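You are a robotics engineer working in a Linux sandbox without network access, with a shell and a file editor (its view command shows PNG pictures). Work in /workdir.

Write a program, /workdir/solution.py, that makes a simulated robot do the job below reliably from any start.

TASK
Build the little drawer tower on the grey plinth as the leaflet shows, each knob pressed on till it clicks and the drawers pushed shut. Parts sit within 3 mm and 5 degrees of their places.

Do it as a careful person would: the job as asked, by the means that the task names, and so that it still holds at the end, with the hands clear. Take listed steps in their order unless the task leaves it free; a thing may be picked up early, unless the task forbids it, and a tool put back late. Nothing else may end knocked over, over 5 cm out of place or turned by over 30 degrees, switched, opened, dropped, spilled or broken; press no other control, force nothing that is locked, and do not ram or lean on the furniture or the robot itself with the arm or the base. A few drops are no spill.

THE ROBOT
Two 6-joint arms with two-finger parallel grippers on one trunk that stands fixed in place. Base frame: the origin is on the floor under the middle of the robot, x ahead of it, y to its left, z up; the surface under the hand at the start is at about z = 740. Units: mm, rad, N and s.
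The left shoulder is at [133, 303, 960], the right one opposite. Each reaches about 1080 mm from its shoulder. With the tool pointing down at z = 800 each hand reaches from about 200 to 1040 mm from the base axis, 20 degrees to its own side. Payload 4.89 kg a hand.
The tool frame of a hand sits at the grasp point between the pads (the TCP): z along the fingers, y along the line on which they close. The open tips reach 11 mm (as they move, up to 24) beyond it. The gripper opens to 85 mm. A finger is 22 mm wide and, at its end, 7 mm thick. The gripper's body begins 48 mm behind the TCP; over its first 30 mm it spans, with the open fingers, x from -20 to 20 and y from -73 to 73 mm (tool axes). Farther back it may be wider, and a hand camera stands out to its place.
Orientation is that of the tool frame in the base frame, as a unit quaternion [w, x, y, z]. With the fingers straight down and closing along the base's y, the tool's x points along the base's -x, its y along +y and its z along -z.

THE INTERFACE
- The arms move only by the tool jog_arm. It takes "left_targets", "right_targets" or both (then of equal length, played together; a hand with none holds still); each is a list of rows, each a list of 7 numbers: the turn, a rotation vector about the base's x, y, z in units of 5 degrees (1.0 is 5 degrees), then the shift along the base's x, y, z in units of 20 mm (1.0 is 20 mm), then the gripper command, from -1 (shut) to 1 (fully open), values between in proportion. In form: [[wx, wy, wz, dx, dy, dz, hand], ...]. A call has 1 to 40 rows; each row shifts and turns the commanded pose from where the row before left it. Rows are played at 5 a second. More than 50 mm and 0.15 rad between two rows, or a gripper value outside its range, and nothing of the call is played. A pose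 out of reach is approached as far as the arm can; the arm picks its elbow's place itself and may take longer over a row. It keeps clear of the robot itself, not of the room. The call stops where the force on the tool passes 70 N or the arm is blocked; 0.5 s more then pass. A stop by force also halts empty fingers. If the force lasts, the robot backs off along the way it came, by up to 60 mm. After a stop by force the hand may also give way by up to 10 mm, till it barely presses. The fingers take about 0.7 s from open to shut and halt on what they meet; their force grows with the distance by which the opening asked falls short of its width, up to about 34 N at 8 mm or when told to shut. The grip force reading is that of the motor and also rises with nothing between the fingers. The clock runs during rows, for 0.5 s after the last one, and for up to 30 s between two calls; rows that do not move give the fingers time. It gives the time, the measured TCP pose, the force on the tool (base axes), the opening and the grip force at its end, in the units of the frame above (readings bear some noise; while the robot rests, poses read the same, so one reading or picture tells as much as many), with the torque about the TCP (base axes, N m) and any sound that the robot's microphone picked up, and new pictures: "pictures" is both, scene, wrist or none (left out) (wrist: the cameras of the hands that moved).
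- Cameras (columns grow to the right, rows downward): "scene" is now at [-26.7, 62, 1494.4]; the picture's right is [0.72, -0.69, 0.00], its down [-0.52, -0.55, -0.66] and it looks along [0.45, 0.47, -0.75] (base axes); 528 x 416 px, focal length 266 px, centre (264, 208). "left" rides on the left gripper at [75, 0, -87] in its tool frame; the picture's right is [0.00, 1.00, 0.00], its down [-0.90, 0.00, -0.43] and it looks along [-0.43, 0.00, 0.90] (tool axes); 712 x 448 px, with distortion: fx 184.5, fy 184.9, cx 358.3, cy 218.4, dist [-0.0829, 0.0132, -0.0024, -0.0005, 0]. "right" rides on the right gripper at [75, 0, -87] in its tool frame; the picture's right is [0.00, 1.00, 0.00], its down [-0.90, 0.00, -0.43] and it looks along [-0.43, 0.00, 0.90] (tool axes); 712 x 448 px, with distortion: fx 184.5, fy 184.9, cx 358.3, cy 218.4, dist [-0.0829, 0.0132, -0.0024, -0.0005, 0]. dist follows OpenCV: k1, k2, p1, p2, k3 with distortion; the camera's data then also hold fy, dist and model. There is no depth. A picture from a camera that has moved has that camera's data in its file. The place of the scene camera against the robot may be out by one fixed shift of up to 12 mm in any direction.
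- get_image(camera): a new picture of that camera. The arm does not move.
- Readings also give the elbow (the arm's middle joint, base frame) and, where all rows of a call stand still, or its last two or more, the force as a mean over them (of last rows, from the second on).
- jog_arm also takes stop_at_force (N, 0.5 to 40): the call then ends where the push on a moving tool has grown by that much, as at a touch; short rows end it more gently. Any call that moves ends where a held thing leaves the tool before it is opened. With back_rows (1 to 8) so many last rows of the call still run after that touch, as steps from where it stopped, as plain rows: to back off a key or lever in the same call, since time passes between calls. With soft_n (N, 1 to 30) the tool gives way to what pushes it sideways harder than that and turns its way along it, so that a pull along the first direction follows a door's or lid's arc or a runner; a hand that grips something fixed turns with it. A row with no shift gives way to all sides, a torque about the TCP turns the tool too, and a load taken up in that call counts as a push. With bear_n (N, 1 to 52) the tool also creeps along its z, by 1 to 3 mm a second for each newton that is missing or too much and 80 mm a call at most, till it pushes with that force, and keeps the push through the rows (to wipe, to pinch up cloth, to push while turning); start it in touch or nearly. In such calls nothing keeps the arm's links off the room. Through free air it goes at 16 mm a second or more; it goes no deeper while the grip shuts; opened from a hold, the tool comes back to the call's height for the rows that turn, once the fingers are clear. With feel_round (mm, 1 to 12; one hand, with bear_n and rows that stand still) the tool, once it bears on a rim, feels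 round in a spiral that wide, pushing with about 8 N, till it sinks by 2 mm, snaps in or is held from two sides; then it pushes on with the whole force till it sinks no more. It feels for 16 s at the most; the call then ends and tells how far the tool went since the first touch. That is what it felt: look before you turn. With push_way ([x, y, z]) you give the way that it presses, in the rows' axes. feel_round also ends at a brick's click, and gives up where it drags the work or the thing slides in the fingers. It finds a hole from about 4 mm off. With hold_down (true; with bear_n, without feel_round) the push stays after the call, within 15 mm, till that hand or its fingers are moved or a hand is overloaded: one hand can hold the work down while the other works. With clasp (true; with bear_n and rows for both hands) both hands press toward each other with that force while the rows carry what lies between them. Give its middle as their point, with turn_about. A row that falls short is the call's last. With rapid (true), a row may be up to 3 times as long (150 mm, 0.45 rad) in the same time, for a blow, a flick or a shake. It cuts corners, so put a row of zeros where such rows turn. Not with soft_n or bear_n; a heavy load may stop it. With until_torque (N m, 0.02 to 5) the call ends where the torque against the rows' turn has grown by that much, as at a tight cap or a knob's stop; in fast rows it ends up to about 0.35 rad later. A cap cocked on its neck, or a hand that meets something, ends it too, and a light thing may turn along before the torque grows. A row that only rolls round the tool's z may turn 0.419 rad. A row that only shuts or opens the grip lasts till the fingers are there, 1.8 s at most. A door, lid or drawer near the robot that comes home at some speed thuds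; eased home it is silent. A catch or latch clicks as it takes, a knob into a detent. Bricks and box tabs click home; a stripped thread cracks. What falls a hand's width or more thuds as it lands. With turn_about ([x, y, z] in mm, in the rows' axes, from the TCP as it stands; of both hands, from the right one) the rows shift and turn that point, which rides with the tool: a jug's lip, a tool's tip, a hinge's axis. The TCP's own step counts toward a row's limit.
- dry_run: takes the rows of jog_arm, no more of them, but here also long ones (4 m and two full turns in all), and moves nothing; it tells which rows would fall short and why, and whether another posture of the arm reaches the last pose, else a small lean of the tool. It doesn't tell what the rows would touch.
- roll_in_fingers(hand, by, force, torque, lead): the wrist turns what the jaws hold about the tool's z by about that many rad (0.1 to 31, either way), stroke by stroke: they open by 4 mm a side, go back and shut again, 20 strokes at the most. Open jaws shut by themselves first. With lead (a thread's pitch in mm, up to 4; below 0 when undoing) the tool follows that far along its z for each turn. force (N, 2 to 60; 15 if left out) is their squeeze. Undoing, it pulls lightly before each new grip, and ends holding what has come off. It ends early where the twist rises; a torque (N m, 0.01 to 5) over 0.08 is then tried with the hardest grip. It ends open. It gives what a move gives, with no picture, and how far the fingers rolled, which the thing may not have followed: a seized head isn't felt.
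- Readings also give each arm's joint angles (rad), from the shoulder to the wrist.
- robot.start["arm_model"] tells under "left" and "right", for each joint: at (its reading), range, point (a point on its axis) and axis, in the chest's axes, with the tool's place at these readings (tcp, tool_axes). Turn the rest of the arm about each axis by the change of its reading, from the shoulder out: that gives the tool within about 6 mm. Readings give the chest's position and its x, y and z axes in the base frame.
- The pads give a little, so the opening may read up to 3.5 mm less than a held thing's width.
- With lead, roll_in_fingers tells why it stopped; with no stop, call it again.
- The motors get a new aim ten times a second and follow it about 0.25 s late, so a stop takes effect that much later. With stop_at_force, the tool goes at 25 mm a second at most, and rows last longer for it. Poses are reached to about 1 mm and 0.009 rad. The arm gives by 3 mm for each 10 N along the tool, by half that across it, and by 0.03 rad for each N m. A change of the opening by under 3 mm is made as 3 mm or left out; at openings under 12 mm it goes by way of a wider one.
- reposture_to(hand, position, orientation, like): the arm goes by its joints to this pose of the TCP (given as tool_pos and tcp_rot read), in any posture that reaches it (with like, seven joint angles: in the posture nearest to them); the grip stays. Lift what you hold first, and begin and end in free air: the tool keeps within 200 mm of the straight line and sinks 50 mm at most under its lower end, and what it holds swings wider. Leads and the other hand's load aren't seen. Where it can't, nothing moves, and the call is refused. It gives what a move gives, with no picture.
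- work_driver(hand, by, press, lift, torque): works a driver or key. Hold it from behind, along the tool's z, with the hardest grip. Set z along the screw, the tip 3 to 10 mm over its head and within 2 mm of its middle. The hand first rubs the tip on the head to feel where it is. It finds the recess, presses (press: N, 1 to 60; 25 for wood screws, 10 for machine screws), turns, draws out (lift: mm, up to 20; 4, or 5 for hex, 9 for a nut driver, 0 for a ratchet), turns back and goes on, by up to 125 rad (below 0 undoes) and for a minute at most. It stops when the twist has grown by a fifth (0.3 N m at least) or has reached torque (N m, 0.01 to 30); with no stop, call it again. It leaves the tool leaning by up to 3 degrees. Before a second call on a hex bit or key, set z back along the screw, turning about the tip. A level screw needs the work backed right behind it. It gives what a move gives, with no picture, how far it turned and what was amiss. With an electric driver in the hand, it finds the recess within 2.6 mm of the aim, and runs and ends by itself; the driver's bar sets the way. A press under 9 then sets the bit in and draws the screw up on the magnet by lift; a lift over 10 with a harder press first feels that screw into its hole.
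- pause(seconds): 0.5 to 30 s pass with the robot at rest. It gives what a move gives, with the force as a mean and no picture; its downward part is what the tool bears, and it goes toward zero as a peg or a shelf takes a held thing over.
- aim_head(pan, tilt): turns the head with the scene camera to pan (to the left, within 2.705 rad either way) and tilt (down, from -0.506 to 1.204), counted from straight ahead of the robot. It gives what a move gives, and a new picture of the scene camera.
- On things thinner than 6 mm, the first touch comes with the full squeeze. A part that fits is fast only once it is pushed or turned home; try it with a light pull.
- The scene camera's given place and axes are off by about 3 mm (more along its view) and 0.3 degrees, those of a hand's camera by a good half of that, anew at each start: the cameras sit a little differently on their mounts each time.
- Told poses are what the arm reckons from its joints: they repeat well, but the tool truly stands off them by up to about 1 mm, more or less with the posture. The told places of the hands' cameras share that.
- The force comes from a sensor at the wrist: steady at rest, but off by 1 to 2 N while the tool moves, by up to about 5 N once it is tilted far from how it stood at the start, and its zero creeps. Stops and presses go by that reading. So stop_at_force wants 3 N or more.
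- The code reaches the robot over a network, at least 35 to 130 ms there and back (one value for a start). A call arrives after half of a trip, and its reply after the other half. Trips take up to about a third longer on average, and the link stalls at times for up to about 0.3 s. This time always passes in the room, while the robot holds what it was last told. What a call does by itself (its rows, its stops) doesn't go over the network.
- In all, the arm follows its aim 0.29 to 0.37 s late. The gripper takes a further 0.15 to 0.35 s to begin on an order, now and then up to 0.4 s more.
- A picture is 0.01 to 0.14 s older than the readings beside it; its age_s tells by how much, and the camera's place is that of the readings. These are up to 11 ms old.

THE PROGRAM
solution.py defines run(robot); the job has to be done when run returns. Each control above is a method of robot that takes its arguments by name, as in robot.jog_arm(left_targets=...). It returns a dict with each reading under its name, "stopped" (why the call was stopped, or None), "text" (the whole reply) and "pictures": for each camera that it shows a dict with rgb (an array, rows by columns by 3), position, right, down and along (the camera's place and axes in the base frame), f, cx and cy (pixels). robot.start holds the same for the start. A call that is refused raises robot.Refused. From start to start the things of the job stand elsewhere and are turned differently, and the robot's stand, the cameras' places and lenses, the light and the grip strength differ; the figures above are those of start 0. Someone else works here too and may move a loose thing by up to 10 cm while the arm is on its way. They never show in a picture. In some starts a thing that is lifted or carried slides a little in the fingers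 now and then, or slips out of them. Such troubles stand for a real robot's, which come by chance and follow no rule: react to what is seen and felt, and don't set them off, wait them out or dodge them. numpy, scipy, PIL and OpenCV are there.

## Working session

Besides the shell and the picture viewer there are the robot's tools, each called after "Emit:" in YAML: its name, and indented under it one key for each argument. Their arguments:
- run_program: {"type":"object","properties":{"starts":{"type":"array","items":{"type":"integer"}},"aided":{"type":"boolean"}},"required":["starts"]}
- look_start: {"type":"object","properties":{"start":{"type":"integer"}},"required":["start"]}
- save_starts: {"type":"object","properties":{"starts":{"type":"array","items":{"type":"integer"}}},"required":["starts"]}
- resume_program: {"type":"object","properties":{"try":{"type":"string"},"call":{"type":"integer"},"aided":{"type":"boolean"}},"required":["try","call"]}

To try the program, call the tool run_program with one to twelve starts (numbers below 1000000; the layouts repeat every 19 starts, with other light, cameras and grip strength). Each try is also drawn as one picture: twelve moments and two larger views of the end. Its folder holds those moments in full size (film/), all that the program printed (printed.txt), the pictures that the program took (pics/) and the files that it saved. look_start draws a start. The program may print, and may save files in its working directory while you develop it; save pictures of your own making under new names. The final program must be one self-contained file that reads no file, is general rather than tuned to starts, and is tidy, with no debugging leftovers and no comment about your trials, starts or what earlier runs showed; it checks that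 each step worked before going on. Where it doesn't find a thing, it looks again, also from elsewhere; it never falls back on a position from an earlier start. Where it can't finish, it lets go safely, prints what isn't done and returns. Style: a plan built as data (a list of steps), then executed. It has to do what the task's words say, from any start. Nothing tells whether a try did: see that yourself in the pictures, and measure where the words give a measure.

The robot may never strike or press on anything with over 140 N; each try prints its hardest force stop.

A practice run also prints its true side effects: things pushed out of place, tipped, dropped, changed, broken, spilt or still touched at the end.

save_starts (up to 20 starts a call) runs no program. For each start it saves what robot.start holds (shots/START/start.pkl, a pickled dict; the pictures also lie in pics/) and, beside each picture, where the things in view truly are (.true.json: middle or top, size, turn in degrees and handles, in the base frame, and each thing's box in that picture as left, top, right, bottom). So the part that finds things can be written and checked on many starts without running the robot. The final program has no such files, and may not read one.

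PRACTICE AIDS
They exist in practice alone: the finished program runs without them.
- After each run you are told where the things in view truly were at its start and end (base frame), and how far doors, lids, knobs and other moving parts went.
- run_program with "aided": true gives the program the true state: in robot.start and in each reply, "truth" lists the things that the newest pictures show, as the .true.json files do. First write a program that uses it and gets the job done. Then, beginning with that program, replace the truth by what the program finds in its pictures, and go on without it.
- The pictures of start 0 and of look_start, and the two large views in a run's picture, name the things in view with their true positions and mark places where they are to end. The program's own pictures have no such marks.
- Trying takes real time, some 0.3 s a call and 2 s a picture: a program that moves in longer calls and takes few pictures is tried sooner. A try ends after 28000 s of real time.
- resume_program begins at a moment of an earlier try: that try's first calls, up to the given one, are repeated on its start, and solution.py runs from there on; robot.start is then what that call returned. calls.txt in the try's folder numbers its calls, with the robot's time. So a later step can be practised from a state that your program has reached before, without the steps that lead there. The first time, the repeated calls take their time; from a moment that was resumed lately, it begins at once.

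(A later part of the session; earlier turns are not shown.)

```bash
cd /workdir; cat src/i_build.py; cat dev/dbg.py dev/mk.py
```

```text
# ---------------------------------------------------------------- doing the job

SURVEY = [('left', (450, 600), 10), ('left', (720, 330), 15), ('left', (620, 120), 15),
          ('right', (560, -250), 10), ('right', (680, 20), 15)]   # side, place of the hand, its tilt outward
OVERHEAD = 1100.0                                     # a height for the hand that is above all things
AHEAD = np.array([720.0, 320.0, DESK_HEIGHT])         # the middle of what the arms can reach
TRIES = 8
NUDGES = np.array([(0, 0), (0, 0), (0, 1), (0, -1), (1, 0), (-1, 0), (0, 0), (0, 0)])     # aims of a search, in turn


def grid(*axes):
    return np.array(list(itertools.product(*axes)), float)


class Builder:
    """Carries the steps out, and keeps the world up to date with what the cameras show."""

    def __init__(self, robot):
        self.arms = {side: Arm(robot, side) for side in SIDES}
        self.world, self.site = World(), np.eye(4)
        self.unseen = [block((420, 2000), (-1500, 1800), (0, OVERHEAD - 70))]    # room that is not known to be free
        self.lost = {}                                # parts to look for, with the places where they were last
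        self.busy = SIDES[0]                          # the side whose arm worked last
        self.holder = None                            # the arm that holds the tower down
        self.misses = 0                               # how often the present part has failed to go in

    def persist(self, action, *arguments):
        """Does something, and after a setback clears things up and does it again."""
        self.misses = 0
        for tries_left in reversed(range(TRIES)):
            try:
                self.stop_holding()
                self.find_lost()
                return action(*arguments)
            except Setback as setback:
                log('SETBACK', call_no(), setback)  #DBG
                if isinstance(setback, Dropped):
                    self.lost[setback.name] = setback.place
                if not tries_left:
                    raise
                print(f'Trying again: {setback}.')

    # ---- getting about

    def obstacles(self, arm, without=()):
        return Obstacles(self.world.solids(without) + self.arms[OTHER[arm.side]].solids() + self.unseen)

    def travel(self, arm, goal, opening=None):
        load = carry(inverse(arm.grip), skin(shape_of(arm.part))) if arm.part else None
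        if opening is not None and opening < arm.opening - 1:
            arm.shut_to(opening)
        end = joints_for(arm.side, goal)
        widest = max(arm.width, opening or 0)
        path = np.isfinite(end).all() and route(arm.side, arm.joints, end, widest, self.obstacles(arm), load)
        if not path:
            raise Setback(f'no free way for the {arm.side} hand')
        if opening is not None and opening > arm.opening + 1:
            arm.opening = opening
        arm.follow(path)

    def park(self, side):
        arm, goal = self.arms[side], posture(side, self.world.parked[side])[0]
        if apart(arm.target, goal)[0] > 5:
            self.travel(arm, goal)

    def use(self, side):
        self.park(OTHER[side])
        self.busy = side
        return self.arms[side]

    # ---- looking

    def glance(self, point, distance, earlier):
        """A picture of the point from above, from another place than the earlier ones."""
        tilts, azimuths, rolls = grid((0, 17, 34), range(0, 360, 45), range(0, 360, 45)).T
        rays = heading(azimuths) * heading(tilts)[:, 1:2] - Z * heading(tilts)[:, :1]
        eyes = point - distance * rays
        tools = aim(rays, heading(rolls), eyes) @ turn(Y, 8) @ shift(-LENS)
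        sameness = sum(3 * np.exp(-np.sum((eyes - view.eye) ** 2, 1) / (0.55 * distance) ** 2) for view in earlier)
        offers = []
        for side, arm in self.arms.items():
            parked = arm_solids(OTHER[side], self.world.parked[OTHER[side]], FULL_OPENING)
            obstacles = Obstacles(self.world.solids() + self.unseen + parked)
            costs = strain(side, tools[:, None], arm.width, obstacles) + sameness + tilts / 60
            costs += np.linalg.norm(np.nan_to_num(joints_for(side, tools) - arm.joints) * LEVERS, axis=1) / 900
            if arm.part:
                load = carry(tools @ inverse(arm.grip), skin(shape_of(arm.part)))
                costs += np.where(obstacles.gaps(load).min(1) < SAFE, np.inf, 2)
            offers.append((costs.min(), arm, tools[costs.argmin()]))
        cost, arm, tool = min(offers, key=first)
        if cost == np.inf:
            return []
        self.travel(self.use(arm.side), tool)
        return [arm.look()]

    def find(self, names, views, centre, radius, distance, looks=2, fallen=False):
        """Finds loose things around a centre, looking again from other places while some are missing."""
        near, middle = [], np.append(centre[:2], DESK_HEIGHT + 30)
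        for attempt in range(4):
            for k in range(looks if attempt == 0 else 2):
                aside = heading(137 * (2 * attempt + k)) * radius * 0.2 * attempt
                near += self.glance(middle + aside, distance, near)
            found = recognise(names, views + near, centre, radius * (1 + attempt / 3), self.world.things(names), fallen)
            if len(found) == len(names):
                self.world.loose.update(found)
                return near
        raise Setback('did not find: ' + ', '.join(name for name in names if name not in found))

    def find_lost(self):
        for name, place in list(self.lost.items()):
            self.find([name], [], place, 170, 300, 3, True)
            log('  refound', name, show(self.world.loose[name]), true_error(name, self.world.loose[name]))  #DBG
            del self.lost[name]

    def survey(self):
        """Looks over the whole desk from high up, then closer at the parts."""
        world, views = self.world, []
        for arm in self.arms.values():
            arm.straight(shift((OVERHEAD - arm.target[2, 3]) * Z) @ arm.target)
            world.parked[arm.side] = joints_for(arm.side, aim(-Z, -X, (450, 480, OVERHEAD) * MIRROR[arm.side]))
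        for side, place, tilt in SURVEY:
            out = unit((np.append(place, 0) - MOUNT * MIRROR[side]) * (1, 1, 0))
            self.travel(self.use(side), aim(-Z, -out, (*place, OVERHEAD)) @ turn(Y, -tilt))
            views.append(self.arms[side].look())

        def middle(names):
            return np.mean([centre_of(shape_of(name), world.loose[name]) for name in names], 0)

        views += self.find(DRAWERS, views, AHEAD - 150 * Y, 480, 450, 0)
        views += self.find(['drawer tray'], views, middle(DRAWERS), 160, 450, 0)
        views += self.find(['frame tray'], views, AHEAD + 200 * Y, 480, 450, 0)
        views += self.find(['plinth'], views, middle(TRAYS), 200, 450, 0)
        views += self.find(['leaflet'], views, middle(['plinth']), 520, 450, 0)
        world.fence()
        self.unseen = [block((230, 2000), (-1500, 1800), (0, DESK_HEIGHT + 135))]
        views += self.find(DRAWERS + KNOBS, views, middle(['drawer tray']), 270, 290, 3)
        views += self.find(['plinth'], views, middle(['plinth']), 60, 240, 1)
        views += self.find(FRAMES + ['top'], views, middle(['frame tray']), 220, 270, 3)
        self.unseen = []
        world.tower = world.settled('plinth', world.loose.pop('plinth'))
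        world.built['plinth'] = np.eye(4)

    def sharpen(self, name, view):
        """Measures a loose part in a near view. Returns whether it is still there."""
        world, shape = self.world, shape_of(name)
        others = neighbours(shape, world.loose[name], world.things([name]))
        found = fit(shape, world.loose[name], [view], (3, 3, 1.5), (1.5, 1.5, 2.5), others)
        level = world.settled(name, found.pose)
        if level is not found.pose:
            found = fit(shape, level, [view], (1, 1, 0.4), (0.2, 0.2, 1), others)
        log('   sharpen', name, f'{found.support:.2f}', round(found.seen), 'change', show(inverse(world.loose[name]) @ found.pose), true_error(name, found.pose))  #DBG
        if found.support > 0.45:
            world.loose[name] = found.pose
        return found.support > 0.45

    def measure_tower(self, view, without=(), mm=2.5, degrees=1.5):
        """Measures where the tower stands, by all its parts but those named."""
        world = self.world
        shape = Stack([(shape_of(name), T) for name, T in world.built.items() if name not in without])
        others = neighbours(shape, world.tower, world.things(set(world.built) - set(without)))
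        upright = aim(Z, world.tower[:3, 0], world.tower[:3, 3])
        found = fit(shape, upright, [view], (mm, mm, 0.8), (0.15, 0.15, degrees), others)
        log('   tower', f'{found.support:.2f}', round(found.seen), 'change', show(inverse(world.tower) @ found.pose), found.spread.round(2), true_error('plinth', found.pose))  #DBG
        if found.support < 0.35:
            raise Setback('the tower is not where it was')
        world.tower = found.pose

    def measure_part(self, name, view, mm, degrees):
        """Measures a part of the tower. Returns the fit, with the pose in the tower's axes."""
        world = self.world
        found = fit(shape_of(name), world.tower @ world.built[name], [view], mm, degrees, world.things([name]),
                    world.tower[:3, :3])
        log('   check', name, f'{found.support:.2f}', round(found.seen), show(inverse(world.tower @ world.built[name]) @ found.pose), found.spread.round(2))  #DBG
        return found._replace(pose=inverse(world.tower) @ found.pose)

    def vantage(self, arm, home, points):
        """Takes a picture from that pose around the home pose from which the points (in the tower's axes) show best."""
        world, obstacles = self.world, self.obstacles(arm)
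        points, loose = carry(world.tower, points), world.things(world.built)
        offsets = grid(range(-110, 111, 55), range(-110, 111, 55), (0, 45, 90)) @ world.tower[:3, :3].T
        yaws = np.repeat([0, 20, -20], len(offsets))
        offsets = np.tile(offsets, (3, 1))
        goals = shift(home[:3, 3] + offsets) @ turn(Z, yaws) @ pose(home[:3, :3])
        costs = strain(arm.side, goals[:, None], arm.width, obstacles) / 10
        costs += np.linalg.norm(offsets, axis=1) / 700 + np.abs(yaws) / 250
        if arm.part:
            costs[obstacles.gaps(carry(goals @ inverse(arm.grip), skin(shape_of(arm.part)))).min(1) < 10] = np.inf
        body = [(shape_of(name), world.tower @ T) for name, T in world.built.items()]
        for k in np.flatnonzero(np.isfinite(costs)):
            view = arm.view(goals[k])
            nearness = np.minimum(150 / np.linalg.norm(points - view.eye, axis=1), 1.1)
            costs[k] -= np.mean(view.in_sight(points, loose + body) * nearness)
        if costs.min() == np.inf:
            raise Setback('no place to look from')
        log('   vantage', round(costs.min(), 2), (offsets[costs.argmin()] @ world.tower[:3, :3]).round(), yaws[costs.argmin()], '#', call_no())  #DBG
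        self.travel(arm, goals[costs.argmin()])
        return arm.look()

    def view_of_bay(self, arm, home, level):
        return self.vantage(arm, home, carry(seat(DRAWER, level), grid((-52, -26, 0, 26, 52), (-5,), (-2, 20, 42))))

    # ---- taking and leaving parts

    def take(self, name, way):
        arm, world = self.use(way.side), self.world
        log('  take', name, way.side, round(way.cost, 2), 'grip', show(way.grip), '#', call_no())  #DBG
        self.travel(arm, way.origin @ way.grip @ BACK[0], way.grips.opening)
        before = world.loose[name]
        if not self.sharpen(name, arm.look()):
            self.lost[name] = centre_of(shape_of(name), before)
            raise Setback(f'the {name} is not where it was')
        origin = world.loose[name] @ inverse(before) @ way.origin
        goal = origin @ way.grip
        arm.straight(goal @ BACK[0], goal @ BACK[1])
        if arm.feel(goal, 4.0, 5.0) > 3:
            arm.straight(arm.target @ BACK[0])
            raise Setback(f'the fingers met something on their way to the {name}')
        arm.shut_to(0.0)
        slide = inverse(goal) @ arm.pose
        log('   width', arm.width, 'at', show(slide))  #DBG
        if not max(way.grips.width - 4, 0.5 * way.grips.width) < arm.width < way.grips.width + 3:
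            arm.shut_to(way.grips.opening)
            arm.straight(arm.target @ BACK[0])
            raise Setback(f'the fingers did not close on the {name}')
        pitch = math.degrees(twist(np.eye(4), slide)[0][1])
        arm.part, arm.grip = name, way.grip @ shift(slide[:3, 3] * (1, 0, 1)) @ turn(Y, pitch)
        arm.taken = way._replace(grip=arm.grip)
        del world.loose[name]
        arm.straight(LIFT @ arm.target)
        arm.look()
        return arm

    def leave(self, arm):
        """Opens the fingers and draws them back."""
        arm.part = None
        arm.shut_to(arm.taken.grips.opening)
        arm.straight(arm.target @ BACK[0], step=15.0)

    def set_down(self, arm, goal):
        name = arm.part
        self.travel(arm, shift(40 * Z) @ goal @ arm.grip)
        arm.look()
        arm.straight(shift(10 * Z) @ goal @ arm.grip)
        arm.feel(shift(-4 * Z) @ goal @ arm.grip, 3.0, 2.0)
        self.world.loose[name] = self.world.settled(name, arm.held)
        self.leave(arm)

    def fetch(self, step):
        """Has a hand hold the step's part so that it can be built in. Returns the arm and the place in the tower."""
        world, name = self.world, step.part
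        for _ in range(4):
            goals, stroke = world.homing(step, self.site)
            for arm in self.arms.values():
                if arm.part:
                    grips = arm.taken.grips._replace(poses=arm.grip[None], costs=np.zeros(1))
                    for goal in world.placings(name, arm.side, grips, goals, stroke)[1]:
                        return arm, inverse(world.tower) @ goal
                    raise Setback('cannot put away yet')
            ways = world.ways(name, goals, stroke)
            for way in (world.with_hold(ways) if step.action == 'press on' else ways):
                return self.take(name, way), inverse(world.tower) @ way.goal
            way = world.stopover(name, goals, stroke)
            if way is None:
                break
            self.set_down(self.take(name, way), way.goal)
        raise Setback(f'no way to bring the {name} to the tower')

    def miss(self, arm, retreat, complaint):
        """Backs off after a part has failed to go in."""
        self.misses += 1
        arm.straight(shift(retreat) @ arm.target, step=10.0)
        raise Setback(complaint)

    # ---- the steps

    def stack(self, step):
        world, name = self.world, step.part
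        arm, place = self.fetch(step)
        rim = carry(place, grid((-56, -25, 25, 56), (-52, 0, 52), (4,)))
        self.measure_tower(self.vantage(arm, shift(35 * Z) @ world.tower @ place @ arm.grip, rim))
        goal = world.tower @ place @ shift([*1.3 * NUDGES[self.misses], 0])
        self.travel(arm, shift(26 * Z) @ goal @ arm.grip)
        arm.look()
        for height in (15, 10):
            arm.straight(shift(height * Z) @ goal @ arm.grip)
        log('   hover', show(inverse(goal) @ arm.held))  #DBG
        arm.feel(shift(-4 * Z) @ goal @ arm.grip, 5.0, 2.0)
        log('   seated', show(inverse(goal) @ arm.held), arm.force)  #DBG
        if arm.held[2, 3] - goal[2, 3] > 2.5:
            self.miss(arm, 25 * Z, f'the {name} did not go onto its pegs')
        world.build(name, step.level)
        if step.level == 0:
            world.tower = world.tower @ place @ inverse(seat(FRAME, 0))
            if sum(apart(world.tower, self.site)) > 6:
                site = aim(Z, self.site[:3, 0], (*self.site[:2, 3], world.tower[2, 3]))
                arm.go(between(world.tower, site, 6, 2)[1:] @ inverse(world.tower) @ arm.target)
                world.tower = site
        self.leave(arm)
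        view = arm.look()
        self.measure_tower(view)
        self.measure_part(name, view, (1, 1, 2.5), (2, 2, 1))

    def slide_in(self, step):
        world, name = self.world, step.part
        arm, place = self.fetch(step)
        self.measure_tower(self.view_of_bay(arm, world.tower @ place @ STROKES[DRAWER][0] @ arm.grip, step.level))
        across, up = NUDGES[self.misses] * (1.3, 1.0)
        goal = world.tower @ place @ shift((across, 0, up))
        self.travel(arm, goal @ STROKES[DRAWER][0] @ arm.grip)
        arm.look()
        for distance in (14, 8):
            arm.straight(goal @ shift((0, -DRAWER_LENGTH - distance, 1.3)) @ arm.grip)
        log('   ready', show(inverse(goal) @ arm.held))  #DBG
        left = arm.feel(goal @ STROKES[DRAWER][-1] @ arm.grip, 4.0)
        log('   in', round(left, 1), show(inverse(goal) @ arm.held), arm.force)  #DBG
        if left > 4:
            self.miss(arm, -(DRAWER_LENGTH - PROUD + 25 - left) * goal[:3, 1], f'the {name} stuck')
        world.built[name] = place @ shift(-PROUD * Y)
        self.leave(arm)
        view = arm.look()
        self.measure_tower(view, [name])
        self.measure_part(name, view, (1, 3, 2), (3, 1, 1))

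    def push_shut(self, step):
        world, name = self.world, step.part
        offers = [(*world.push(side, step), side) for side in SIDES]
        cost, tool, side = min(offers, key=lambda offer: offer[0] + (offer[2] != self.busy))
        arm, face = self.use(side), world.tower @ seat(KNOB, step.level)
        self.travel(arm, face @ shift((PROUD + 15) * Z) @ tool, STRADDLE)
        arm.straight(face @ shift((PROUD + 8) * Z) @ tool)
        left = arm.feel(face @ shift(-1.0 * Z) @ tool, 5.0)
        log('   pushed', round(left, 1), arm.force)  #DBG
        world.build(name, step.level)
        arm.straight(face @ shift(45 * Z) @ tool)
        view = self.view_of_bay(arm, arm.target, step.level)
        self.measure_tower(view, [name])
        self.measure_part(name, view, (0.7, 3, 0.6), 0.4)

    def hold_down(self, holder, tool):
        spot = self.world.tower @ seat(TOP, 3)
        self.travel(holder, spot @ shift(30 * Z) @ tool, 0.0)
        self.holder = holder
        holder.feel(spot @ shift(-5 * Z) @ tool, 5.0)
        holder.rest(5, bear_n=35, hold_down=True, push_way=[0, 0, -1])
        log('   hold', show(inverse(spot @ tool) @ holder.pose), holder.force)  #DBG

    def stop_holding(self):
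        holder, self.holder = self.holder, None
        if holder:
            holder.straight(shift(45 * Z) @ holder.target, step=8.0)

    def press_on(self, step):
        world, name, drawer = self.world, step.part, DRAWERS[step.level]
        arm, place = self.fetch(step)
        self.measure_tower(self.view_of_bay(arm, world.tower @ place @ shift(40 * Z) @ arm.grip, step.level))
        self.travel(arm, world.tower @ place @ shift(40 * Z) @ arm.grip)
        self.hold_down(self.arms[OTHER[arm.side]], world.hold(arm.side, world.tower @ place @ arm.grip)[1])
        arm.straight(world.tower @ place @ shift(28 * Z) @ arm.grip)
        view = arm.look()
        self.measure_tower(view, (), 1.0, 0.5)
        found = self.measure_part(drawer, view, (0.7, 0.5, 0.5), 0.3)
        goal = world.tower @ found.pose @ inverse(world.built[drawer]) @ place
        for distance in (16, 11):
            arm.straight(goal @ shift(distance * Z) @ arm.grip)
        log('   ready', show(inverse(goal) @ arm.held))  #DBG
        arm.clicked = False
        arm.feel(goal @ shift(-9 * Z) @ arm.grip, 18.0, 1.5)
        log('   pressed', show(inverse(goal) @ arm.held), arm.force, arm.clicked)  #DBG
        if not arm.clicked:
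            arm.rest(5, bear_n=22, feel_round=4, push_way=(-goal[:3, 2]).tolist())
            log('   felt round', show(inverse(goal) @ arm.held), arm.force, arm.clicked)  #DBG
        if not arm.clicked:
            arm.straight(goal @ shift(20 * Z) @ arm.grip, step=5.0)
            if SHUT - self.measure_part(drawer, arm.look(), (0.7, 12, 0.5), 0.3).pose[1, 3] < 8:
                self.miss(arm, 20 * goal[:3, 2], f'the {name} did not go onto its stud')
            arm.feel(goal @ shift(-12 * Z) @ arm.grip, 28.0, 1.5)       # the drawer came along, so the knob is half on
        world.build(name, step.level)
        self.leave(arm)
        view = arm.look()
        self.stop_holding()
        self.measure_tower(view, [name])
        self.measure_part(name, view, 1.5, 1)


def run(robot):
    builder = Builder(robot)
    builder.survey()
    for name, T in builder.world.loose.items(): log('  ', name, true_error(name, T))  #DBG
    plan = make_plan(builder.world)
    builder.site = choose_site(builder.world, plan)
    log('site', show(inverse(builder.world.tower) @ builder.site), DBG)  #DBG
    try:
        for step in plan:
            log('STEP', *step, '#', call_no())  #DBG
            builder.persist(getattr(builder, step.action.replace(' ', '_')), step)
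        for side in SIDES:
            builder.park(side)
    except Setback as setback:
        print('Not done:', step, setback)


# ---- development only
import pickle as _pickle, time as _time
_TRUTH, _CALLS = {}, []
_LOG = open('log.txt', 'w')
def log(*a): print(*a, file=_LOG, flush=True)
def call_no(): return _CALLS[0].n
def show(T):
    return '(' + ' '.join(f'{v:.1f}' for v in T[:3, 3]) + '|' + ' '.join(f'{v:.1f}' for v in np.degrees(Rotation.from_matrix(T[:3, :3]).as_rotvec())) + ')'
def true_error(name, T):
    key = {'plinth': 'grey plinth', 'top': 'tower top'}.get(name, 'tower frame' if name.startswith('frame ') and 'tray' not in name else 'drawer knob' if 'knob' in name else name)
    ts = [t for t in _TRUTH.get('now', []) if t['name'].endswith(key)]
    if not ts: return ''
    c = centre_of(kind_of(name).shape, T)
    t = min(ts, key=lambda t: np.linalg.norm(c - t['centre']))
    return f"[true off {np.round(c - t['centre'], 1)} yaw {(bearing(T[:3, 0]) - t.get('yaw', 0) + 180) % 360 - 180:.1f}]"
class _Recorder:
    def __init__(self, robot):
        self.robot, self.start, self.Refused, self.n = robot, robot.start, robot.Refused, 0
        self.file = open('replies.pkl', 'wb'); self.keep('start', {}, robot.start)
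    def keep(self, name, kw, reply):
        _pickle.dump((name, kw, dict(reply)), self.file); self.file.flush()
        if reply.get('truth'):
            new = reply['truth']; names = {t['name'] for t in new}
            _TRUTH['now'] = new + [t for t in _TRUTH.get('now', []) if t['name'] not in names or 'knob' in t['name'] or 'frame' in t['name']][:60]
    def __getattr__(self, name):
        def call(**kw):
            reply = getattr(self.robot, name)(**kw); self.n += 1; self.keep(name, kw, reply)
            extra = [l for l in reply['text'].split('\n') if not l.startswith(('clock', 'left_', 'right_', 'chest', 'head pan', 'left joints', 'right joints', 'left picture', 'right picture', 'stopped in'))] if name != 'get_image' else []
            if extra or reply.get('stopped'): log(f'      #{self.n}', (reply.get('stopped') or '').replace('the force on the tool changed by as much as was asked; the commanded pose now lies on the row', 'force')[:150 if 'as was asked' not in (reply.get('stopped') or '') else 40], '|', ' / '.join(extra)[:250])
            return reply
        return call
_run = run
def run(robot):
    t = _time.process_time(); r = _Recorder(robot); _CALLS.append(r)
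    try: _run(r)
    finally: log('calls', r.n, 'cpu', round(_time.process_time() - t))
import glob,sys,re
src=''.join(open(f).read() for f in sorted(glob.glob('/workdir/src/*.py')))
if 'final' in sys.argv: src=''.join(l for l in src.splitlines(True) if '#DBG' not in l)
else: src+=open('/workdir/dev/dbg.py').read()
open('/workdir/solution.py','w').write(src); compile(src,'s','exec'); print(len(src.splitlines()),'lines')
```

```bash
cd /workdir; cat dev/vt.py dev/rp.py dev/ed.py dev/t5.py; nproc; free -g
```

```text
import sys,pickle,json,glob,os,time
sys.path.insert(0,'/workdir/dev')
for f in sorted(glob.glob('/workdir/src/*.py')): exec(compile(open(f).read(),f,'exec'))
def log(*a): pass
def show(T): return '(' + ' '.join(f'{v:.1f}' for v in T[:3, 3]) + '|' + ' '.join(f'{v:.1f}' for v in np.degrees(Rotation.from_matrix(T[:3, :3]).as_rotvec())) + ')'
def call_no(): return 0
def true_error(*a): return ''
def truth_pose(t):
    n=t['name']; c=np.array(t['centre'],float); R=turn(Z,t.get('yaw',0))
    if 'plinth' in n: return 'plinth',PLINTH,shift([*c[:2],t['foot_top_z'][0]])@R
    if n=='tower frame': return 'frame',FRAME,shift([*c[:2],t['foot_top_z'][0]])@R
    if n=='tower top': return 'top',TOP,shift([*c[:2],t['foot_top_z'][0]])@R
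    if 'little' in n: return n.split()[1],DRAWER,shift([*c[:2],t['foot_top_z'][0]])@R@turn(X,-90)@shift([0,-112,-20.5])
    if 'knob' in n: return 'knob',KNOB,shift([*c[:2],t['foot_top_z'][0]])@R
    return None
def q2T(p,q): return pose(Rotation.from_quat([q[1],q[2],q[3],q[0]]).as_matrix(),p)
def load(d,n,slip=np.eye(4)):
    r=pickle.load(open(f'/workdir/{d}/{n}.pkl','rb')); T=pose(r['R'],r['p']); v=View(r['pic'],T,slip@inverse(T)@camera_pose(r['pic']),r['width']); v.rec=r; return v
def start_view(s,side,slip=np.eye(4)):
    d=pickle.load(open(f'/workdir/shots/{s}/start.pkl','rb'))
    T=q2T(d[side+'_tool_pos'],d[side+'_tcp_rot']); return View(d['pictures'][side],T,slip@inverse(T)@camera_pose(d['pictures'][side]),d[side+'_gripper_width'])
def overlay(v,items,box=None,sc=3,others=None,label=''):
    if box is None:
        px=np.vstack([v.project(carry(T,s.corners)) for s,T in items]); c=np.clip((px.min(0)+px.max(0))/2,[110,80],[600,368]).astype(int); box=(c[0]-110,c[1]-80,c[0]+110,c[1]+80)
    im=cv2.resize(v.rgb[box[1]:box[3],box[0]:box[2],::-1].clip(0,255).astype(np.uint8),None,fx=sc,fy=sc,interpolation=cv2.INTER_CUBIC)
    for k,(s,T) in enumerate(items):
        p,a,sh,_=v.edges(s,T,[o for j,o in enumerate(items) if j!=k] if others is None else others)
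        for u in (v.project(p[sh])-box[:2]+0.5)*sc-0.5: cv2.circle(im,(int(u[0]*16),int(u[1]*16)),12,[(0,0,255),(0,255,0),(255,0,0),(0,255,255)][k%4],-1,cv2.LINE_AA,4)
    cv2.putText(im,str(label),(5,22),0,.7,(0,0,255),2)
    return im
def tile(ims,cols,out='/workdir/pics/a.png'):
    ims=list(ims)
    while len(ims)%cols: ims.append(ims[0]*0)
    cv2.imwrite(out,np.vstack([np.hstack(ims[i:i+cols]) for i in range(0,len(ims),cols)]))
np.set_printoptions(precision=2,suppress=True,linewidth=170)
def tune(score,d,steps,passes=3):
    d=dict(d); best=score(d)
    for p in range(passes):
        for k in steps:
            h=steps[k]/(1+p*0.5)
            for _ in range(4):
                a,b=score({**d,k:d[k]-h}),score({**d,k:d[k]+h})
                if max(a,b)<=best:
                    x=d[k]+0.5*h*(a-b)/min(a-2*best+b,-1e-9); s=score({**d,k:x})
                    if s>best: d[k],best=x,s
                    break
                d[k],best=(d[k]-h,a) if a>b else (d[k]+h,b)
        print({k:round(float(v),2) for k,v in d.items()},round(best,4),flush=True)
    return d
_slips={}
def slips(s):
    if s not in _slips:
        out={}
        for side in('left','right'):
            v=start_view(s,side); f=fit(v.pads,v.tool,[v],2.5,0.1,axes=v.tool[:3,:3]); out[side]=inverse(f.pose)@v.tool
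        _slips[s]=out
    return _slips[s]
def dview(s,n):
    p=f'/workdir/data/{s}/{n}.pkl'
    if not os.path.exists(p): return None
    side=pickle.load(open(p,'rb'))['side']; return load(f'data/{s}',n,slips(s)[side])
def dthings(s): return [x for x in map(truth_pose,pickle.load(open(f'/workdir/data/{s}/things.pkl','rb'))) if x]
def resting(shape,R):
    c=carry(R,shape.corners); return shift([-c[:,0].mean(),-c[:,1].mean(),-c[:,2].min()])@R
def all_truth(s): return pickle.load(open(f'/workdir/data/{s}/things.pkl','rb'))
def truth_things(ts):
    out={};n={'frame':0,'knob':0}
    for t in ts:
        x=truth_pose(t); name=t['name']
        if x:
            k=x[0]
            if k in n: n[k]+=1; k=f'{k} {n[k]}'
            if x[1] is DRAWER: k+=' drawer'
            out[k]=x[2]
        elif name in('frame tray','drawer tray','leaflet'): out[name]=shift([*t['centre'][:2],740])@turn(Z,t['yaw'])
    return out
def err(name,T,truth):
    s=kind_of(name); best=None
    for n,P in truth.items():
        if kind_of(n) is s:
            for a in np.arange(0,360,s.period or 2):
                d=np.linalg.norm(centre_of(s.shape,T)-centre_of(s.shape,P)); an=apart(T,P@turn(Z,a))[1]
                if best is None or d+an*.01<best[0]+best[1]*.01: best=(d,an)
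    return best or (999,999)
def true_world(s):
    w=World(); w.loose=truth_things(all_truth(s)); w.fence(); w.tower=w.loose.pop('plinth'); w.built['plinth']=np.eye(4); return w
from rp import replies
class Replay:
    """views of a recorded run: Replay('019_start10').view(call)"""
    def __init__(s,run):
        s.R=replies(run); st=s.R[0][2]
        class Rb: start=st
        s.arms={k:Arm(Rb,k) for k in SIDES}
    def arm(s,i):
        side=s.R[i][1]['camera']; a=s.arms[side]; j=i
        while s.R[j][0]=='get_image': j-=1
        a.note(s.R[j][2]); a.picture=s.R[i][2]['pictures'][side]; return a
    def view(s,i): a=s.arm(i); return a.view(a.pose)
    def pics(s): return [i for i,r in enumerate(s.R) if r[0]=='get_image']
    def truth(s,i): return s.R[i][2].get('truth')
def parse(t):
    a,b=t.strip('()').split('|'); return pose(Rotation.from_rotvec(np.radians(np.array(b.split(),float))).as_matrix(),np.array(a.split(),float))
import pickle,sys,glob
def replies(run):
    f=open(glob.glob(f'/workdir/runs/{run}*/replies.pkl')[0],'rb'); out=[]
    while True:
        try: out.append(pickle.load(f))
        except EOFError: return out
def sub(f,a,b,n=1):
    f='/workdir/'+f; s=open(f).read(); assert a in s,(f,a); open(f,'w').write(s.replace(a,b) if n==0 else s.replace(a,b,n))
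def between_(f,a,b,new):
    f='/workdir/'+f; s=open(f).read(); i=s.index(a); j=s.index(b,i) if b else len(s); open(f,'w').write(s[:i]+new+s[j:])
exec(open('/workdir/dev/vt.py').read())
for s in eval(sys.argv[1]):
    t0=time.time(); w=true_world(s); plan=make_plan(w); FAILS.clear()
    site=choose_site(w,plan)
    d,a=apart(site,w.tower); t1=time.time(); o=[]
    for st in plan:
        if st.action!='push shut':
            g=w.homing(st,site); ways=w.ways(st.part,*g)
            if not ways:
                y=w.stopover(st.part,*g)
                o.append(f'{st.part[:2]} STOP '+(f'{y.cost:.1f} {y.side} o{y.grips.opening} {y.goal[:2,3].round()}' if y else 'NONE'))
                if y: w.loose[st.part]=y.goal; ways=w.ways(st.part,*g)
            if st.action=='press on': ways=w.with_hold(ways)
            o.append(f'{st.part[:2]}{ways[0].side[0].upper()}{ways[0].cost:.1f}' if ways else 'XXX')
        w.tower=site; w.build(st.part,st.level)
    print(s,f'{t1-t0:.0f}+{time.time()-t1:.0f}s',f"cost {DBG['least']:.1f} move {d:.0f}/{min(a,180-a):.0f} front",round(bearing(-site[:3,1])),' '.join(o),flush=True)
2
               total        used        free      shared  buff/cache   available
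Mem:               3           0           3           0           0           3
Swap:              0           0           0
```

```bash
cd /workdir; python dev/mk.py; cp -r src /workdir/dev/src_bak_020
```

```text
1774 lines
```

Emit:
run_program:
  starts: [0,1,2,3,7,12,13,17]
  aided: true

```text
start 0: the program ran to its end; ended at 693 s after 283 calls; force stops 0; side effects: none; picture: runs/020_start0/film.png
truly, at the start (base frame, mm): grey plinth middle [540.0, 586.0, 748.0], turned 32.0 degrees; tower frame middle [357.0, 790.0, 770.0], turned -95.0 degrees; little pink drawer middle [467.0, 392.0, 803.0], turned -98.0 degrees; tower frame middle [371.0, 941.0, 770.0], turned -95.0 degrees; little teal drawer middle [551.0, 381.0, 803.0], turned -98.0 degrees; tower frame middle [509.0, 776.0, 770.0], turned -95.0 degrees; little purple drawer middle [383.0, 404.0, 803.0], turned -98.0 degrees; tower top middle [523.0, 927.0, 757.0], turned -95.0 degrees; drawer knob middle [383.0, 298.0, 752.0], turned 82.0 degrees; drawer knob middle [479.0, 253.0, 752.0], turned -51.0 degrees; drawer knob middle [463.0, 311.0, 752.0], turned 75.0 degrees; drawer tray middle [461.0, 353.0, 745.0], turned -98.0 degrees
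truly, at the end (base frame, mm): grey plinth middle [542.0, 557.0, 748.0], turned 7.0 degrees; tower frame middle [542.0, 558.0, 822.0], turned 7.0 degrees; little pink drawer middle [542.0, 554.0, 773.0], turned 7.0 degrees; tower frame middle [542.0, 558.0, 868.0], turned 7.0 degrees; little teal drawer middle [542.0, 554.0, 819.0], turned 7.0 degrees; tower frame middle [543.0, 558.0, 776.0], turned 7.0 degrees; little purple drawer middle [542.0, 555.0, 865.0], turned 7.0 degrees; tower top middle [542.0, 558.0, 901.0], turned 7.0 degrees; drawer knob middle [550.0, 491.0, 773.0], turned 7.0 degrees; drawer knob middle [550.0, 492.0, 819.0], turned -173.0 degrees; drawer knob middle [550.0, 492.0, 865.0], turned 7.0 degrees
Trying again: the fingers did not close on the knob 2.
Trying again: the knob 2 is not where it was.
Trying again: the knob 3 is not where it was.

start 1: the program ran to its end; ended at 666 s after 292 calls; force stops 0; side effects: none; picture: runs/020_start1/film.png
truly, at the start (base frame, mm): grey plinth middle [533.0, 166.0, 748.0], turned 139.0 degrees; tower frame middle [434.0, 372.0, 770.0], turned -91.0 degrees; little pink drawer middle [440.0, -15.0, 803.0], turned -90.0 degrees; tower frame middle [436.0, 524.0, 770.0], turned -91.0 degrees; little teal drawer middle [525.0, -15.0, 803.0], turned -90.0 degrees; tower frame middle [586.0, 370.0, 770.0], turned -91.0 degrees; little purple drawer middle [355.0, -15.0, 803.0], turned -90.0 degrees; tower top middle [588.0, 522.0, 757.0], turned -91.0 degrees; drawer knob middle [370.0, -120.0, 752.0], turned 90.0 degrees; drawer knob middle [533.0, -102.0, 752.0], turned -23.0 degrees; drawer knob middle [494.0, -174.0, 750.0], turned -33.0 degrees; drawer tray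 middle [440.0, -55.0, 745.0], turned -90.0 degrees; frame tray middle [511.0, 447.0, 745.0], turned -91.0 degrees; leaflet middle [886.0, 99.0, 873.0], turned -101.0 degrees
truly, at the end (base frame, mm): grey plinth middle [521.0, 152.0, 748.0], turned 139.0 degrees; tower frame middle [521.0, 152.0, 822.0], turned 139.0 degrees; little pink drawer middle [523.0, 155.0, 773.0], turned 139.0 degrees; tower frame middle [521.0, 151.0, 868.0], turned 139.0 degrees; little teal drawer middle [524.0, 154.0, 819.0], turned 139.0 degrees; tower frame middle [521.0, 152.0, 776.0], turned 139.0 degrees; little purple drawer middle [523.0, 154.0, 865.0], turned 139.0 degrees; tower top middle [520.0, 151.0, 901.0], turned -41.0 degrees; drawer knob middle [565.0, 201.0, 819.0], turned -41.0 degrees; drawer knob middle [564.0, 202.0, 865.0], turned 139.0 degrees; drawer knob middle [565.0, 202.0, 773.0], turned 139.0 degrees
Trying again: the fingers did not close on the frame 2.
Trying again: the frame 2 is not where it was.
Trying again: the teal drawer stuck.
Trying again: the teal drawer stuck.
Trying again: the purple drawer stuck.

start 2: the program ran to its end; ended at 558 s after 234 calls; force stops 0; side effects: none; picture: runs/020_start2/film.png
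truly, at the start (base frame, mm): grey plinth middle [779.0, 71.0, 748.0], turned -135.0 degrees; tower frame middle [862.0, 306.0, 770.0], turned -140.0 degrees; little pink drawer middle [604.0, 24.0, 803.0], turned -133.0 degrees; tower frame middle [978.0, 405.0, 770.0], turned -140.0 degrees; little teal drawer middle [716.0, -172.0, 799.0], turned -103.0 degrees; tower frame middle [961.0, 191.0, 770.0], turned -140.0 degrees; little purple drawer middle [543.0, 82.0, 803.0], turned -133.0 degrees; tower top middle [1076.0, 289.0, 757.0], turned -140.0 degrees; drawer knob middle [481.0, -4.0, 752.0], turned 47.0 degrees; drawer knob middle [580.0, -141.0, 752.0], turned 73.0 degrees; drawer knob middle [607.0, -71.0, 752.0], turned 124.0 degrees; drawer tray middle [577.0, -5.0, 745.0], turned -133.0 degrees
truly, at the end (base frame, mm): grey plinth middle [780.0, 71.0, 748.0], turned -136.0 degrees; tower frame middle [780.0, 71.0, 822.0], turned -136.0 degrees; little pink drawer middle [608.0, 23.0, 803.0], turned -140.0 degrees; tower frame middle [781.0, 71.0, 868.0], turned -136.0 degrees; little teal drawer middle [778.0, 73.0, 819.0], turned -136.0 degrees; tower frame middle [780.0, 71.0, 776.0], turned -136.0 degrees; little purple drawer middle [778.0, 73.0, 865.0], turned -136.0 degrees; tower top middle [780.0, 71.0, 901.0], turned -136.0 degrees; drawer knob middle [481.0, -4.0, 752.0], turned 46.0 degrees; drawer knob middle [580.0, -141.0, 752.0], turned 73.0 degrees; drawer tray middle [577.0, -6.0, 745.0], turned -134.0 degrees; frame tray middle [969.0, 298.0, 745.0], turned -140.0 degrees
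Trying again: the fingers did not close on the pink drawer.
Trying again: the fingers did not close on the pink drawer.
Trying again: the fingers did not close on the pink drawer.
Trying again: the fingers did not close on the pink drawer.
Trying again: the fingers did not close on the pink drawer.
Trying again: the fingers did not close on the pink drawer.
Trying again: the fingers did not close on the pink drawer.
Not done: Step(action='slide in', part='pink drawer', level=0) the fingers did not close on the pink drawer

start 3: the program did not end by itself; ended at 97 s after 31 calls; force stops 0; side effects: none; picture: runs/020_start3/film.png
truly, at the start (base frame, mm): grey plinth middle [857.0, 15.0, 748.0], turned -23.0 degrees; tower frame middle [886.0, 300.0, 770.0], turned -135.0 degrees; little pink drawer middle [653.0, -35.0, 803.0], turned -132.0 degrees; tower frame middle [994.0, 408.0, 770.0], turned -135.0 degrees; little teal drawer middle [696.0, -106.0, 803.0], turned 51.0 degrees; tower frame middle [994.0, 193.0, 770.0], turned -135.0 degrees; little purple drawer middle [590.0, 22.0, 803.0], turned -132.0 degrees; tower top middle [1101.0, 300.0, 757.0], turned -135.0 degrees; drawer knob middle [530.0, -65.0, 752.0], turned 48.0 degrees; drawer knob middle [554.0, -101.0, 752.0], turned -68.0 degrees; drawer knob middle [622.0, -183.0, 752.0], turned 29.0 degrees; drawer tray middle [626.0, -64.0, 745.0], turned -132.0 degrees
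truly, at the end (base frame, mm): grey plinth middle [857.0, 15.0, 748.0], turned -23.0 degrees; tower frame middle [886.0, 300.0, 770.0], turned -135.0 degrees; little pink drawer middle [653.0, -35.0, 803.0], turned -132.0 degrees; tower frame middle [994.0, 408.0, 770.0], turned -135.0 degrees; little teal drawer middle [696.0, -106.0, 803.0], turned 51.0 degrees; tower frame middle [994.0, 193.0, 770.0], turned -135.0 degrees; little purple drawer middle [590.0, 22.0, 803.0], turned -132.0 degrees; tower top middle [1101.0, 300.0, 757.0], turned -135.0 degrees; frame tray middle [994.0, 300.0, 745.0], turned -135.0 degrees; lilac pyjama shorts middle [1317.0, 342.0, 774.0], its own corners (two of the hem, then the upper outer ends) [[1278.0, 318.0, 741.0], [1376.0, 232.0, 741.0], [1449.0, 307.0, 745.0], [1362.0, 429.0, 742.0]], the middle of its top edge [1385.0, 303.0, 741.0], 18% lying open

start 7: the program crashed; ended at 69 s after 23 calls; force stops 0; side effects: none; picture: runs/020_start7/film.png
truly, at the start (base frame, mm): grey plinth middle [830.0, 126.0, 748.0], turned 129.0 degrees; tower frame middle [861.0, 344.0, 770.0], turned -137.0 degrees; little pink drawer middle [662.0, 1.0, 803.0], turned -135.0 degrees; tower frame middle [971.0, 449.0, 770.0], turned -137.0 degrees; little teal drawer middle [711.0, -85.0, 803.0], turned -117.0 degrees; tower frame middle [965.0, 234.0, 770.0], turned -137.0 degrees; little purple drawer middle [602.0, 61.0, 803.0], turned -135.0 degrees; tower top middle [1076.0, 338.0, 757.0], turned -137.0 degrees; drawer knob middle [539.0, -24.0, 752.0], turned 45.0 degrees; drawer knob middle [559.0, -60.0, 752.0], turned 104.0 degrees; drawer knob middle [469.0, -110.0, 748.0], turned 122.0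 degrees; drawer tray middle [634.0, -28.0, 745.0], turned -135.0 degrees; leaflet middle [903.0, -185.0, 873.0], turned -138.0 degrees
truly, at the end (base frame, mm): grey plinth middle [830.0, 126.0, 748.0], turned 129.0 degrees; tower frame middle [861.0, 344.0, 770.0], turned -137.0 degrees; little pink drawer middle [662.0, 1.0, 803.0], turned -135.0 degrees; tower frame middle [971.0, 449.0, 770.0], turned -137.0 degrees; little teal drawer middle [711.0, -85.0, 803.0], turned -117.0 degrees; tower frame middle [965.0, 234.0, 770.0], turned -137.0 degrees; little purple drawer middle [602.0, 61.0, 803.0], turned -135.0 degrees; tower top middle [1076.0, 338.0, 757.0], turned -137.0 degrees; drawer knob middle [539.0, -24.0, 752.0], turned 45.0 degrees; drawer knob middle [559.0, -60.0, 752.0], turned 104.0 degrees; drawer knob middle [469.0, -110.0, 748.0], turned 122.0 degrees; drawer tray middle [634.0, -28.0, 745.0], turned -135.0 degrees; frame tray middle [968.0, 341.0, 745.0], turned -137.0 degrees; leaflet middle [903.0, -185.0, 873.0], turned -138.0 degrees
Traceback (most recent call last):
  File "solution.py", line 1773, in run
    try: _run(r)
         ~~~~^^^
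  File "solution.py", line 1724, in run
    builder.survey()
    ~~~~~~~~~~~~~~^^
  File "solution.py", line 1475, in survey
    views += self.find(FRAMES + ['top'], views, middle(['frame tray']), 220, 270, 3)
             ~~~~~~~~~^^^^^^^^^^^^^^^^^^^^^^^^^^^^^^^^^^^^^^^^^^^^^^^^^^^^^^^^^^^^^^
  File "solution.py", line 1439, in find
    near += self.glance(middle + aside, distance, near)
            ~~~~~~~~~~~^^^^^^^^^^^^^^^^^^^^^^^^^^^^^^^^
  File "solution.py", line 1430, in glance
    self.travel(self.use(arm.side), tool)
                ~~~~~~~~^^^^^^^^^^
  File "solution.py", line 1404, in use
    self.park(OTHER[side])
    ~~~~~~~~~^^^^^^^^^^^^^
  File "solution.py", line 1401, in park
    self.travel(arm, goal)
    ~~~~~~~~~~~^^^^^^^^^^^
  File "solution.py", line 1393, in travel
    raise Setback(f'no free way for the {arm.side} hand')
<run_path>.Setback: no free way for the right hand

start 12: the program ran to its end; ended at 676 s after 289 calls; force stops 0; side effects: none; picture: runs/020_start12/film.png
truly, at the start (base frame, mm): grey plinth middle [868.0, 97.0, 748.0], turned -28.0 degrees; tower frame middle [877.0, 364.0, 770.0], turned -137.0 degrees; little pink drawer middle [676.0, 17.0, 803.0], turned -136.0 degrees; tower frame middle [989.0, 467.0, 770.0], turned -137.0 degrees; little teal drawer middle [735.0, -44.0, 803.0], turned -136.0 degrees; tower frame middle [979.0, 252.0, 770.0], turned -137.0 degrees; little purple drawer middle [618.0, 79.0, 803.0], turned -136.0 degrees; tower top middle [1091.0, 355.0, 757.0], turned -137.0 degrees; drawer knob middle [552.0, -4.0, 752.0], turned 44.0 degrees; drawer knob middle [620.0, -33.0, 752.0], turned 89.0 degrees; drawer knob middle [612.0, -117.0, 753.0], turned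 153.0 degrees; drawer tray middle [647.0, -10.0, 745.0], turned -136.0 degrees; frame tray middle [984.0, 360.0, 745.0], turned -137.0 degrees
truly, at the end (base frame, mm): grey plinth middle [878.0, 105.0, 748.0], turned -38.0 degrees; tower frame middle [878.0, 105.0, 776.0], turned -38.0 degrees; little pink drawer middle [876.0, 102.0, 773.0], turned -39.0 degrees; tower frame middle [878.0, 106.0, 868.0], turned -38.0 degrees; little teal drawer middle [875.0, 103.0, 819.0], turned -38.0 degrees; tower frame middle [878.0, 106.0, 822.0], turned -38.0 degrees; little purple drawer middle [876.0, 103.0, 865.0], turned -38.0 degrees; tower top middle [878.0, 106.0, 901.0], turned 142.0 degrees; drawer knob middle [836.0, 54.0, 819.0], turned 142.0 degrees
Trying again: the teal drawer stuck.
Trying again: the teal drawer stuck.
Trying again: the purple drawer stuck.
Trying again: the purple drawer stuck.

start 13: the program ran to its end; ended at 679 s after 276 calls; force stops 0; side effects: none; picture: runs/020_start13/film.png
truly, at the start (base frame, mm): grey plinth middle [814.0, 69.0, 748.0], turned 62.0 degrees; tower frame middle [890.0, 267.0, 770.0], turned -134.0 degrees; little pink drawer middle [654.0, -15.0, 803.0], turned -132.0 degrees; tower frame middle [997.0, 375.0, 770.0], turned -134.0 degrees; little teal drawer middle [803.0, -139.0, 799.0], turned 35.0 degrees; tower frame middle [999.0, 160.0, 770.0], turned -134.0 degrees; little purple drawer middle [590.0, 42.0, 803.0], turned -132.0 degrees; tower top middle [1105.0, 269.0, 757.0], turned -134.0 degrees; drawer knob middle [531.0, -46.0, 752.0], turned 48.0 degrees; drawer knob middle [517.0, -156.0, 748.0], turned 88.0 degrees; drawer knob middle [567.0, -201.0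, 748.0], turned -92.0 degrees; drawer tray middle [627.0, -45.0, 745.0], turned -132.0 degrees; leaflet middle [1087.0, -244.0, 873.0], turned -139.0 degrees
truly, at the end (base frame, mm): grey plinth middle [820.0, 68.0, 748.0], turned 39.0 degrees; tower frame middle [820.0, 68.0, 776.0], turned -141.0 degrees; little pink drawer middle [818.0, 71.0, 773.0], turned -142.0 degrees; tower frame middle [820.0, 67.0, 868.0], turned -141.0 degrees; little teal drawer middle [819.0, 71.0, 819.0], turned -141.0 degrees; tower frame middle [820.0, 67.0, 822.0], turned -141.0 degrees; little purple drawer middle [818.0, 70.0, 865.0], turned -142.0 degrees; tower top middle [820.0, 67.0, 901.0], turned -141.0 degrees; drawer knob middle [779.0, 119.0, 865.0], turned -142.0 degrees; drawer knob middle [779.0, 120.0, 773.0], turned 38.0 degrees; drawer knob middle [780.0, 120.0, 819.0], turned 38.0 degrees
Trying again: the fingers met something on their way to the frame 2.
Trying again: the frame 2 is not where it was.
Trying again: the right hand did not arrive.
Trying again: the right hand did not arrive.

start 17: the program ran to its end; ended at 652 s after 274 calls; force stops 0; side effects: none; picture: runs/020_start17/film.png
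truly, at the start (base frame, mm): grey plinth middle [790.0, 111.0, 748.0], turned -22.0 degrees; tower frame middle [886.0, 300.0, 770.0], turned -135.0 degrees; little pink drawer middle [669.0, -28.0, 803.0], turned -134.0 degrees; tower frame middle [994.0, 408.0, 770.0], turned -135.0 degrees; little teal drawer middle [730.0, -87.0, 803.0], turned -134.0 degrees; tower frame middle [994.0, 193.0, 770.0], turned -135.0 degrees; little purple drawer middle [608.0, 31.0, 803.0], turned -134.0 degrees; tower top middle [1101.0, 300.0, 757.0], turned -135.0 degrees; drawer knob middle [545.0, -54.0, 752.0], turned 46.0 degrees; drawer knob middle [601.0, -136.0, 752.0], turned -37.0 degrees; drawer knob middle [649.0, -119.0, 752.0], turned 143.0 degrees; drawer tray middle [641.0, -57.0, 745.0], turned -134.0 degrees; leaflet middle [989.0, -258.0, 873.0], turned -128.0 degrees
truly, at the end (base frame, mm): grey plinth middle [794.0, 122.0, 748.0], turned -10.0 degrees; tower frame middle [795.0, 123.0, 776.0], turned -10.0 degrees; little pink drawer middle [794.0, 119.0, 773.0], turned -9.0 degrees; tower frame middle [795.0, 123.0, 822.0], turned -10.0 degrees; little teal drawer middle [795.0, 119.0, 819.0], turned -10.0 degrees; tower frame middle [795.0, 123.0, 868.0], turned -10.0 degrees; little purple drawer middle [794.0, 120.0, 865.0], turned -9.0 degrees; tower top middle [795.0, 123.0, 901.0], turned 170.0 degrees
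Trying again: the pink drawer stuck.
Trying again: the purple drawer stuck.
Trying again: the purple drawer stuck.
```

```bash
cd /workdir; ls runs/020_start3; cat runs/020_start3/printed.txt | tail; tail -5 runs/020_start3/log.txt; tail -3 runs/020_start3/calls.txt; for s in 0 1 2 7 12 13 17; do tail -1 runs/020_start$s/log.txt; done
```

```text
calls.txt
film
film.png
log.txt
pics
printed.txt
replies.pkl
solution.py
   knob 3 [true off [ 0.3  0.7 -0.4] yaw -29.0]
   frame 1 [true off [ 0.3 -0.3  0.6] yaw -0.0]
   frame 2 [true off [-0.4 -0.7  0.6] yaw 0.1]
   frame 3 [true off [-0.5 -1.2  0.7] yaw -0.2]
   top [true off [-0.9  0.1  1.7] yaw -180.0]
29 89.2 s get_image
30 96.9 s jog_arm
31 97.0 s get_image
calls 283 cpu 135
calls 292 cpu 93
calls 234 cpu 107
calls 23 cpu 35
calls 289 cpu 90
calls 276 cpu 98
calls 274 cpu 85
```

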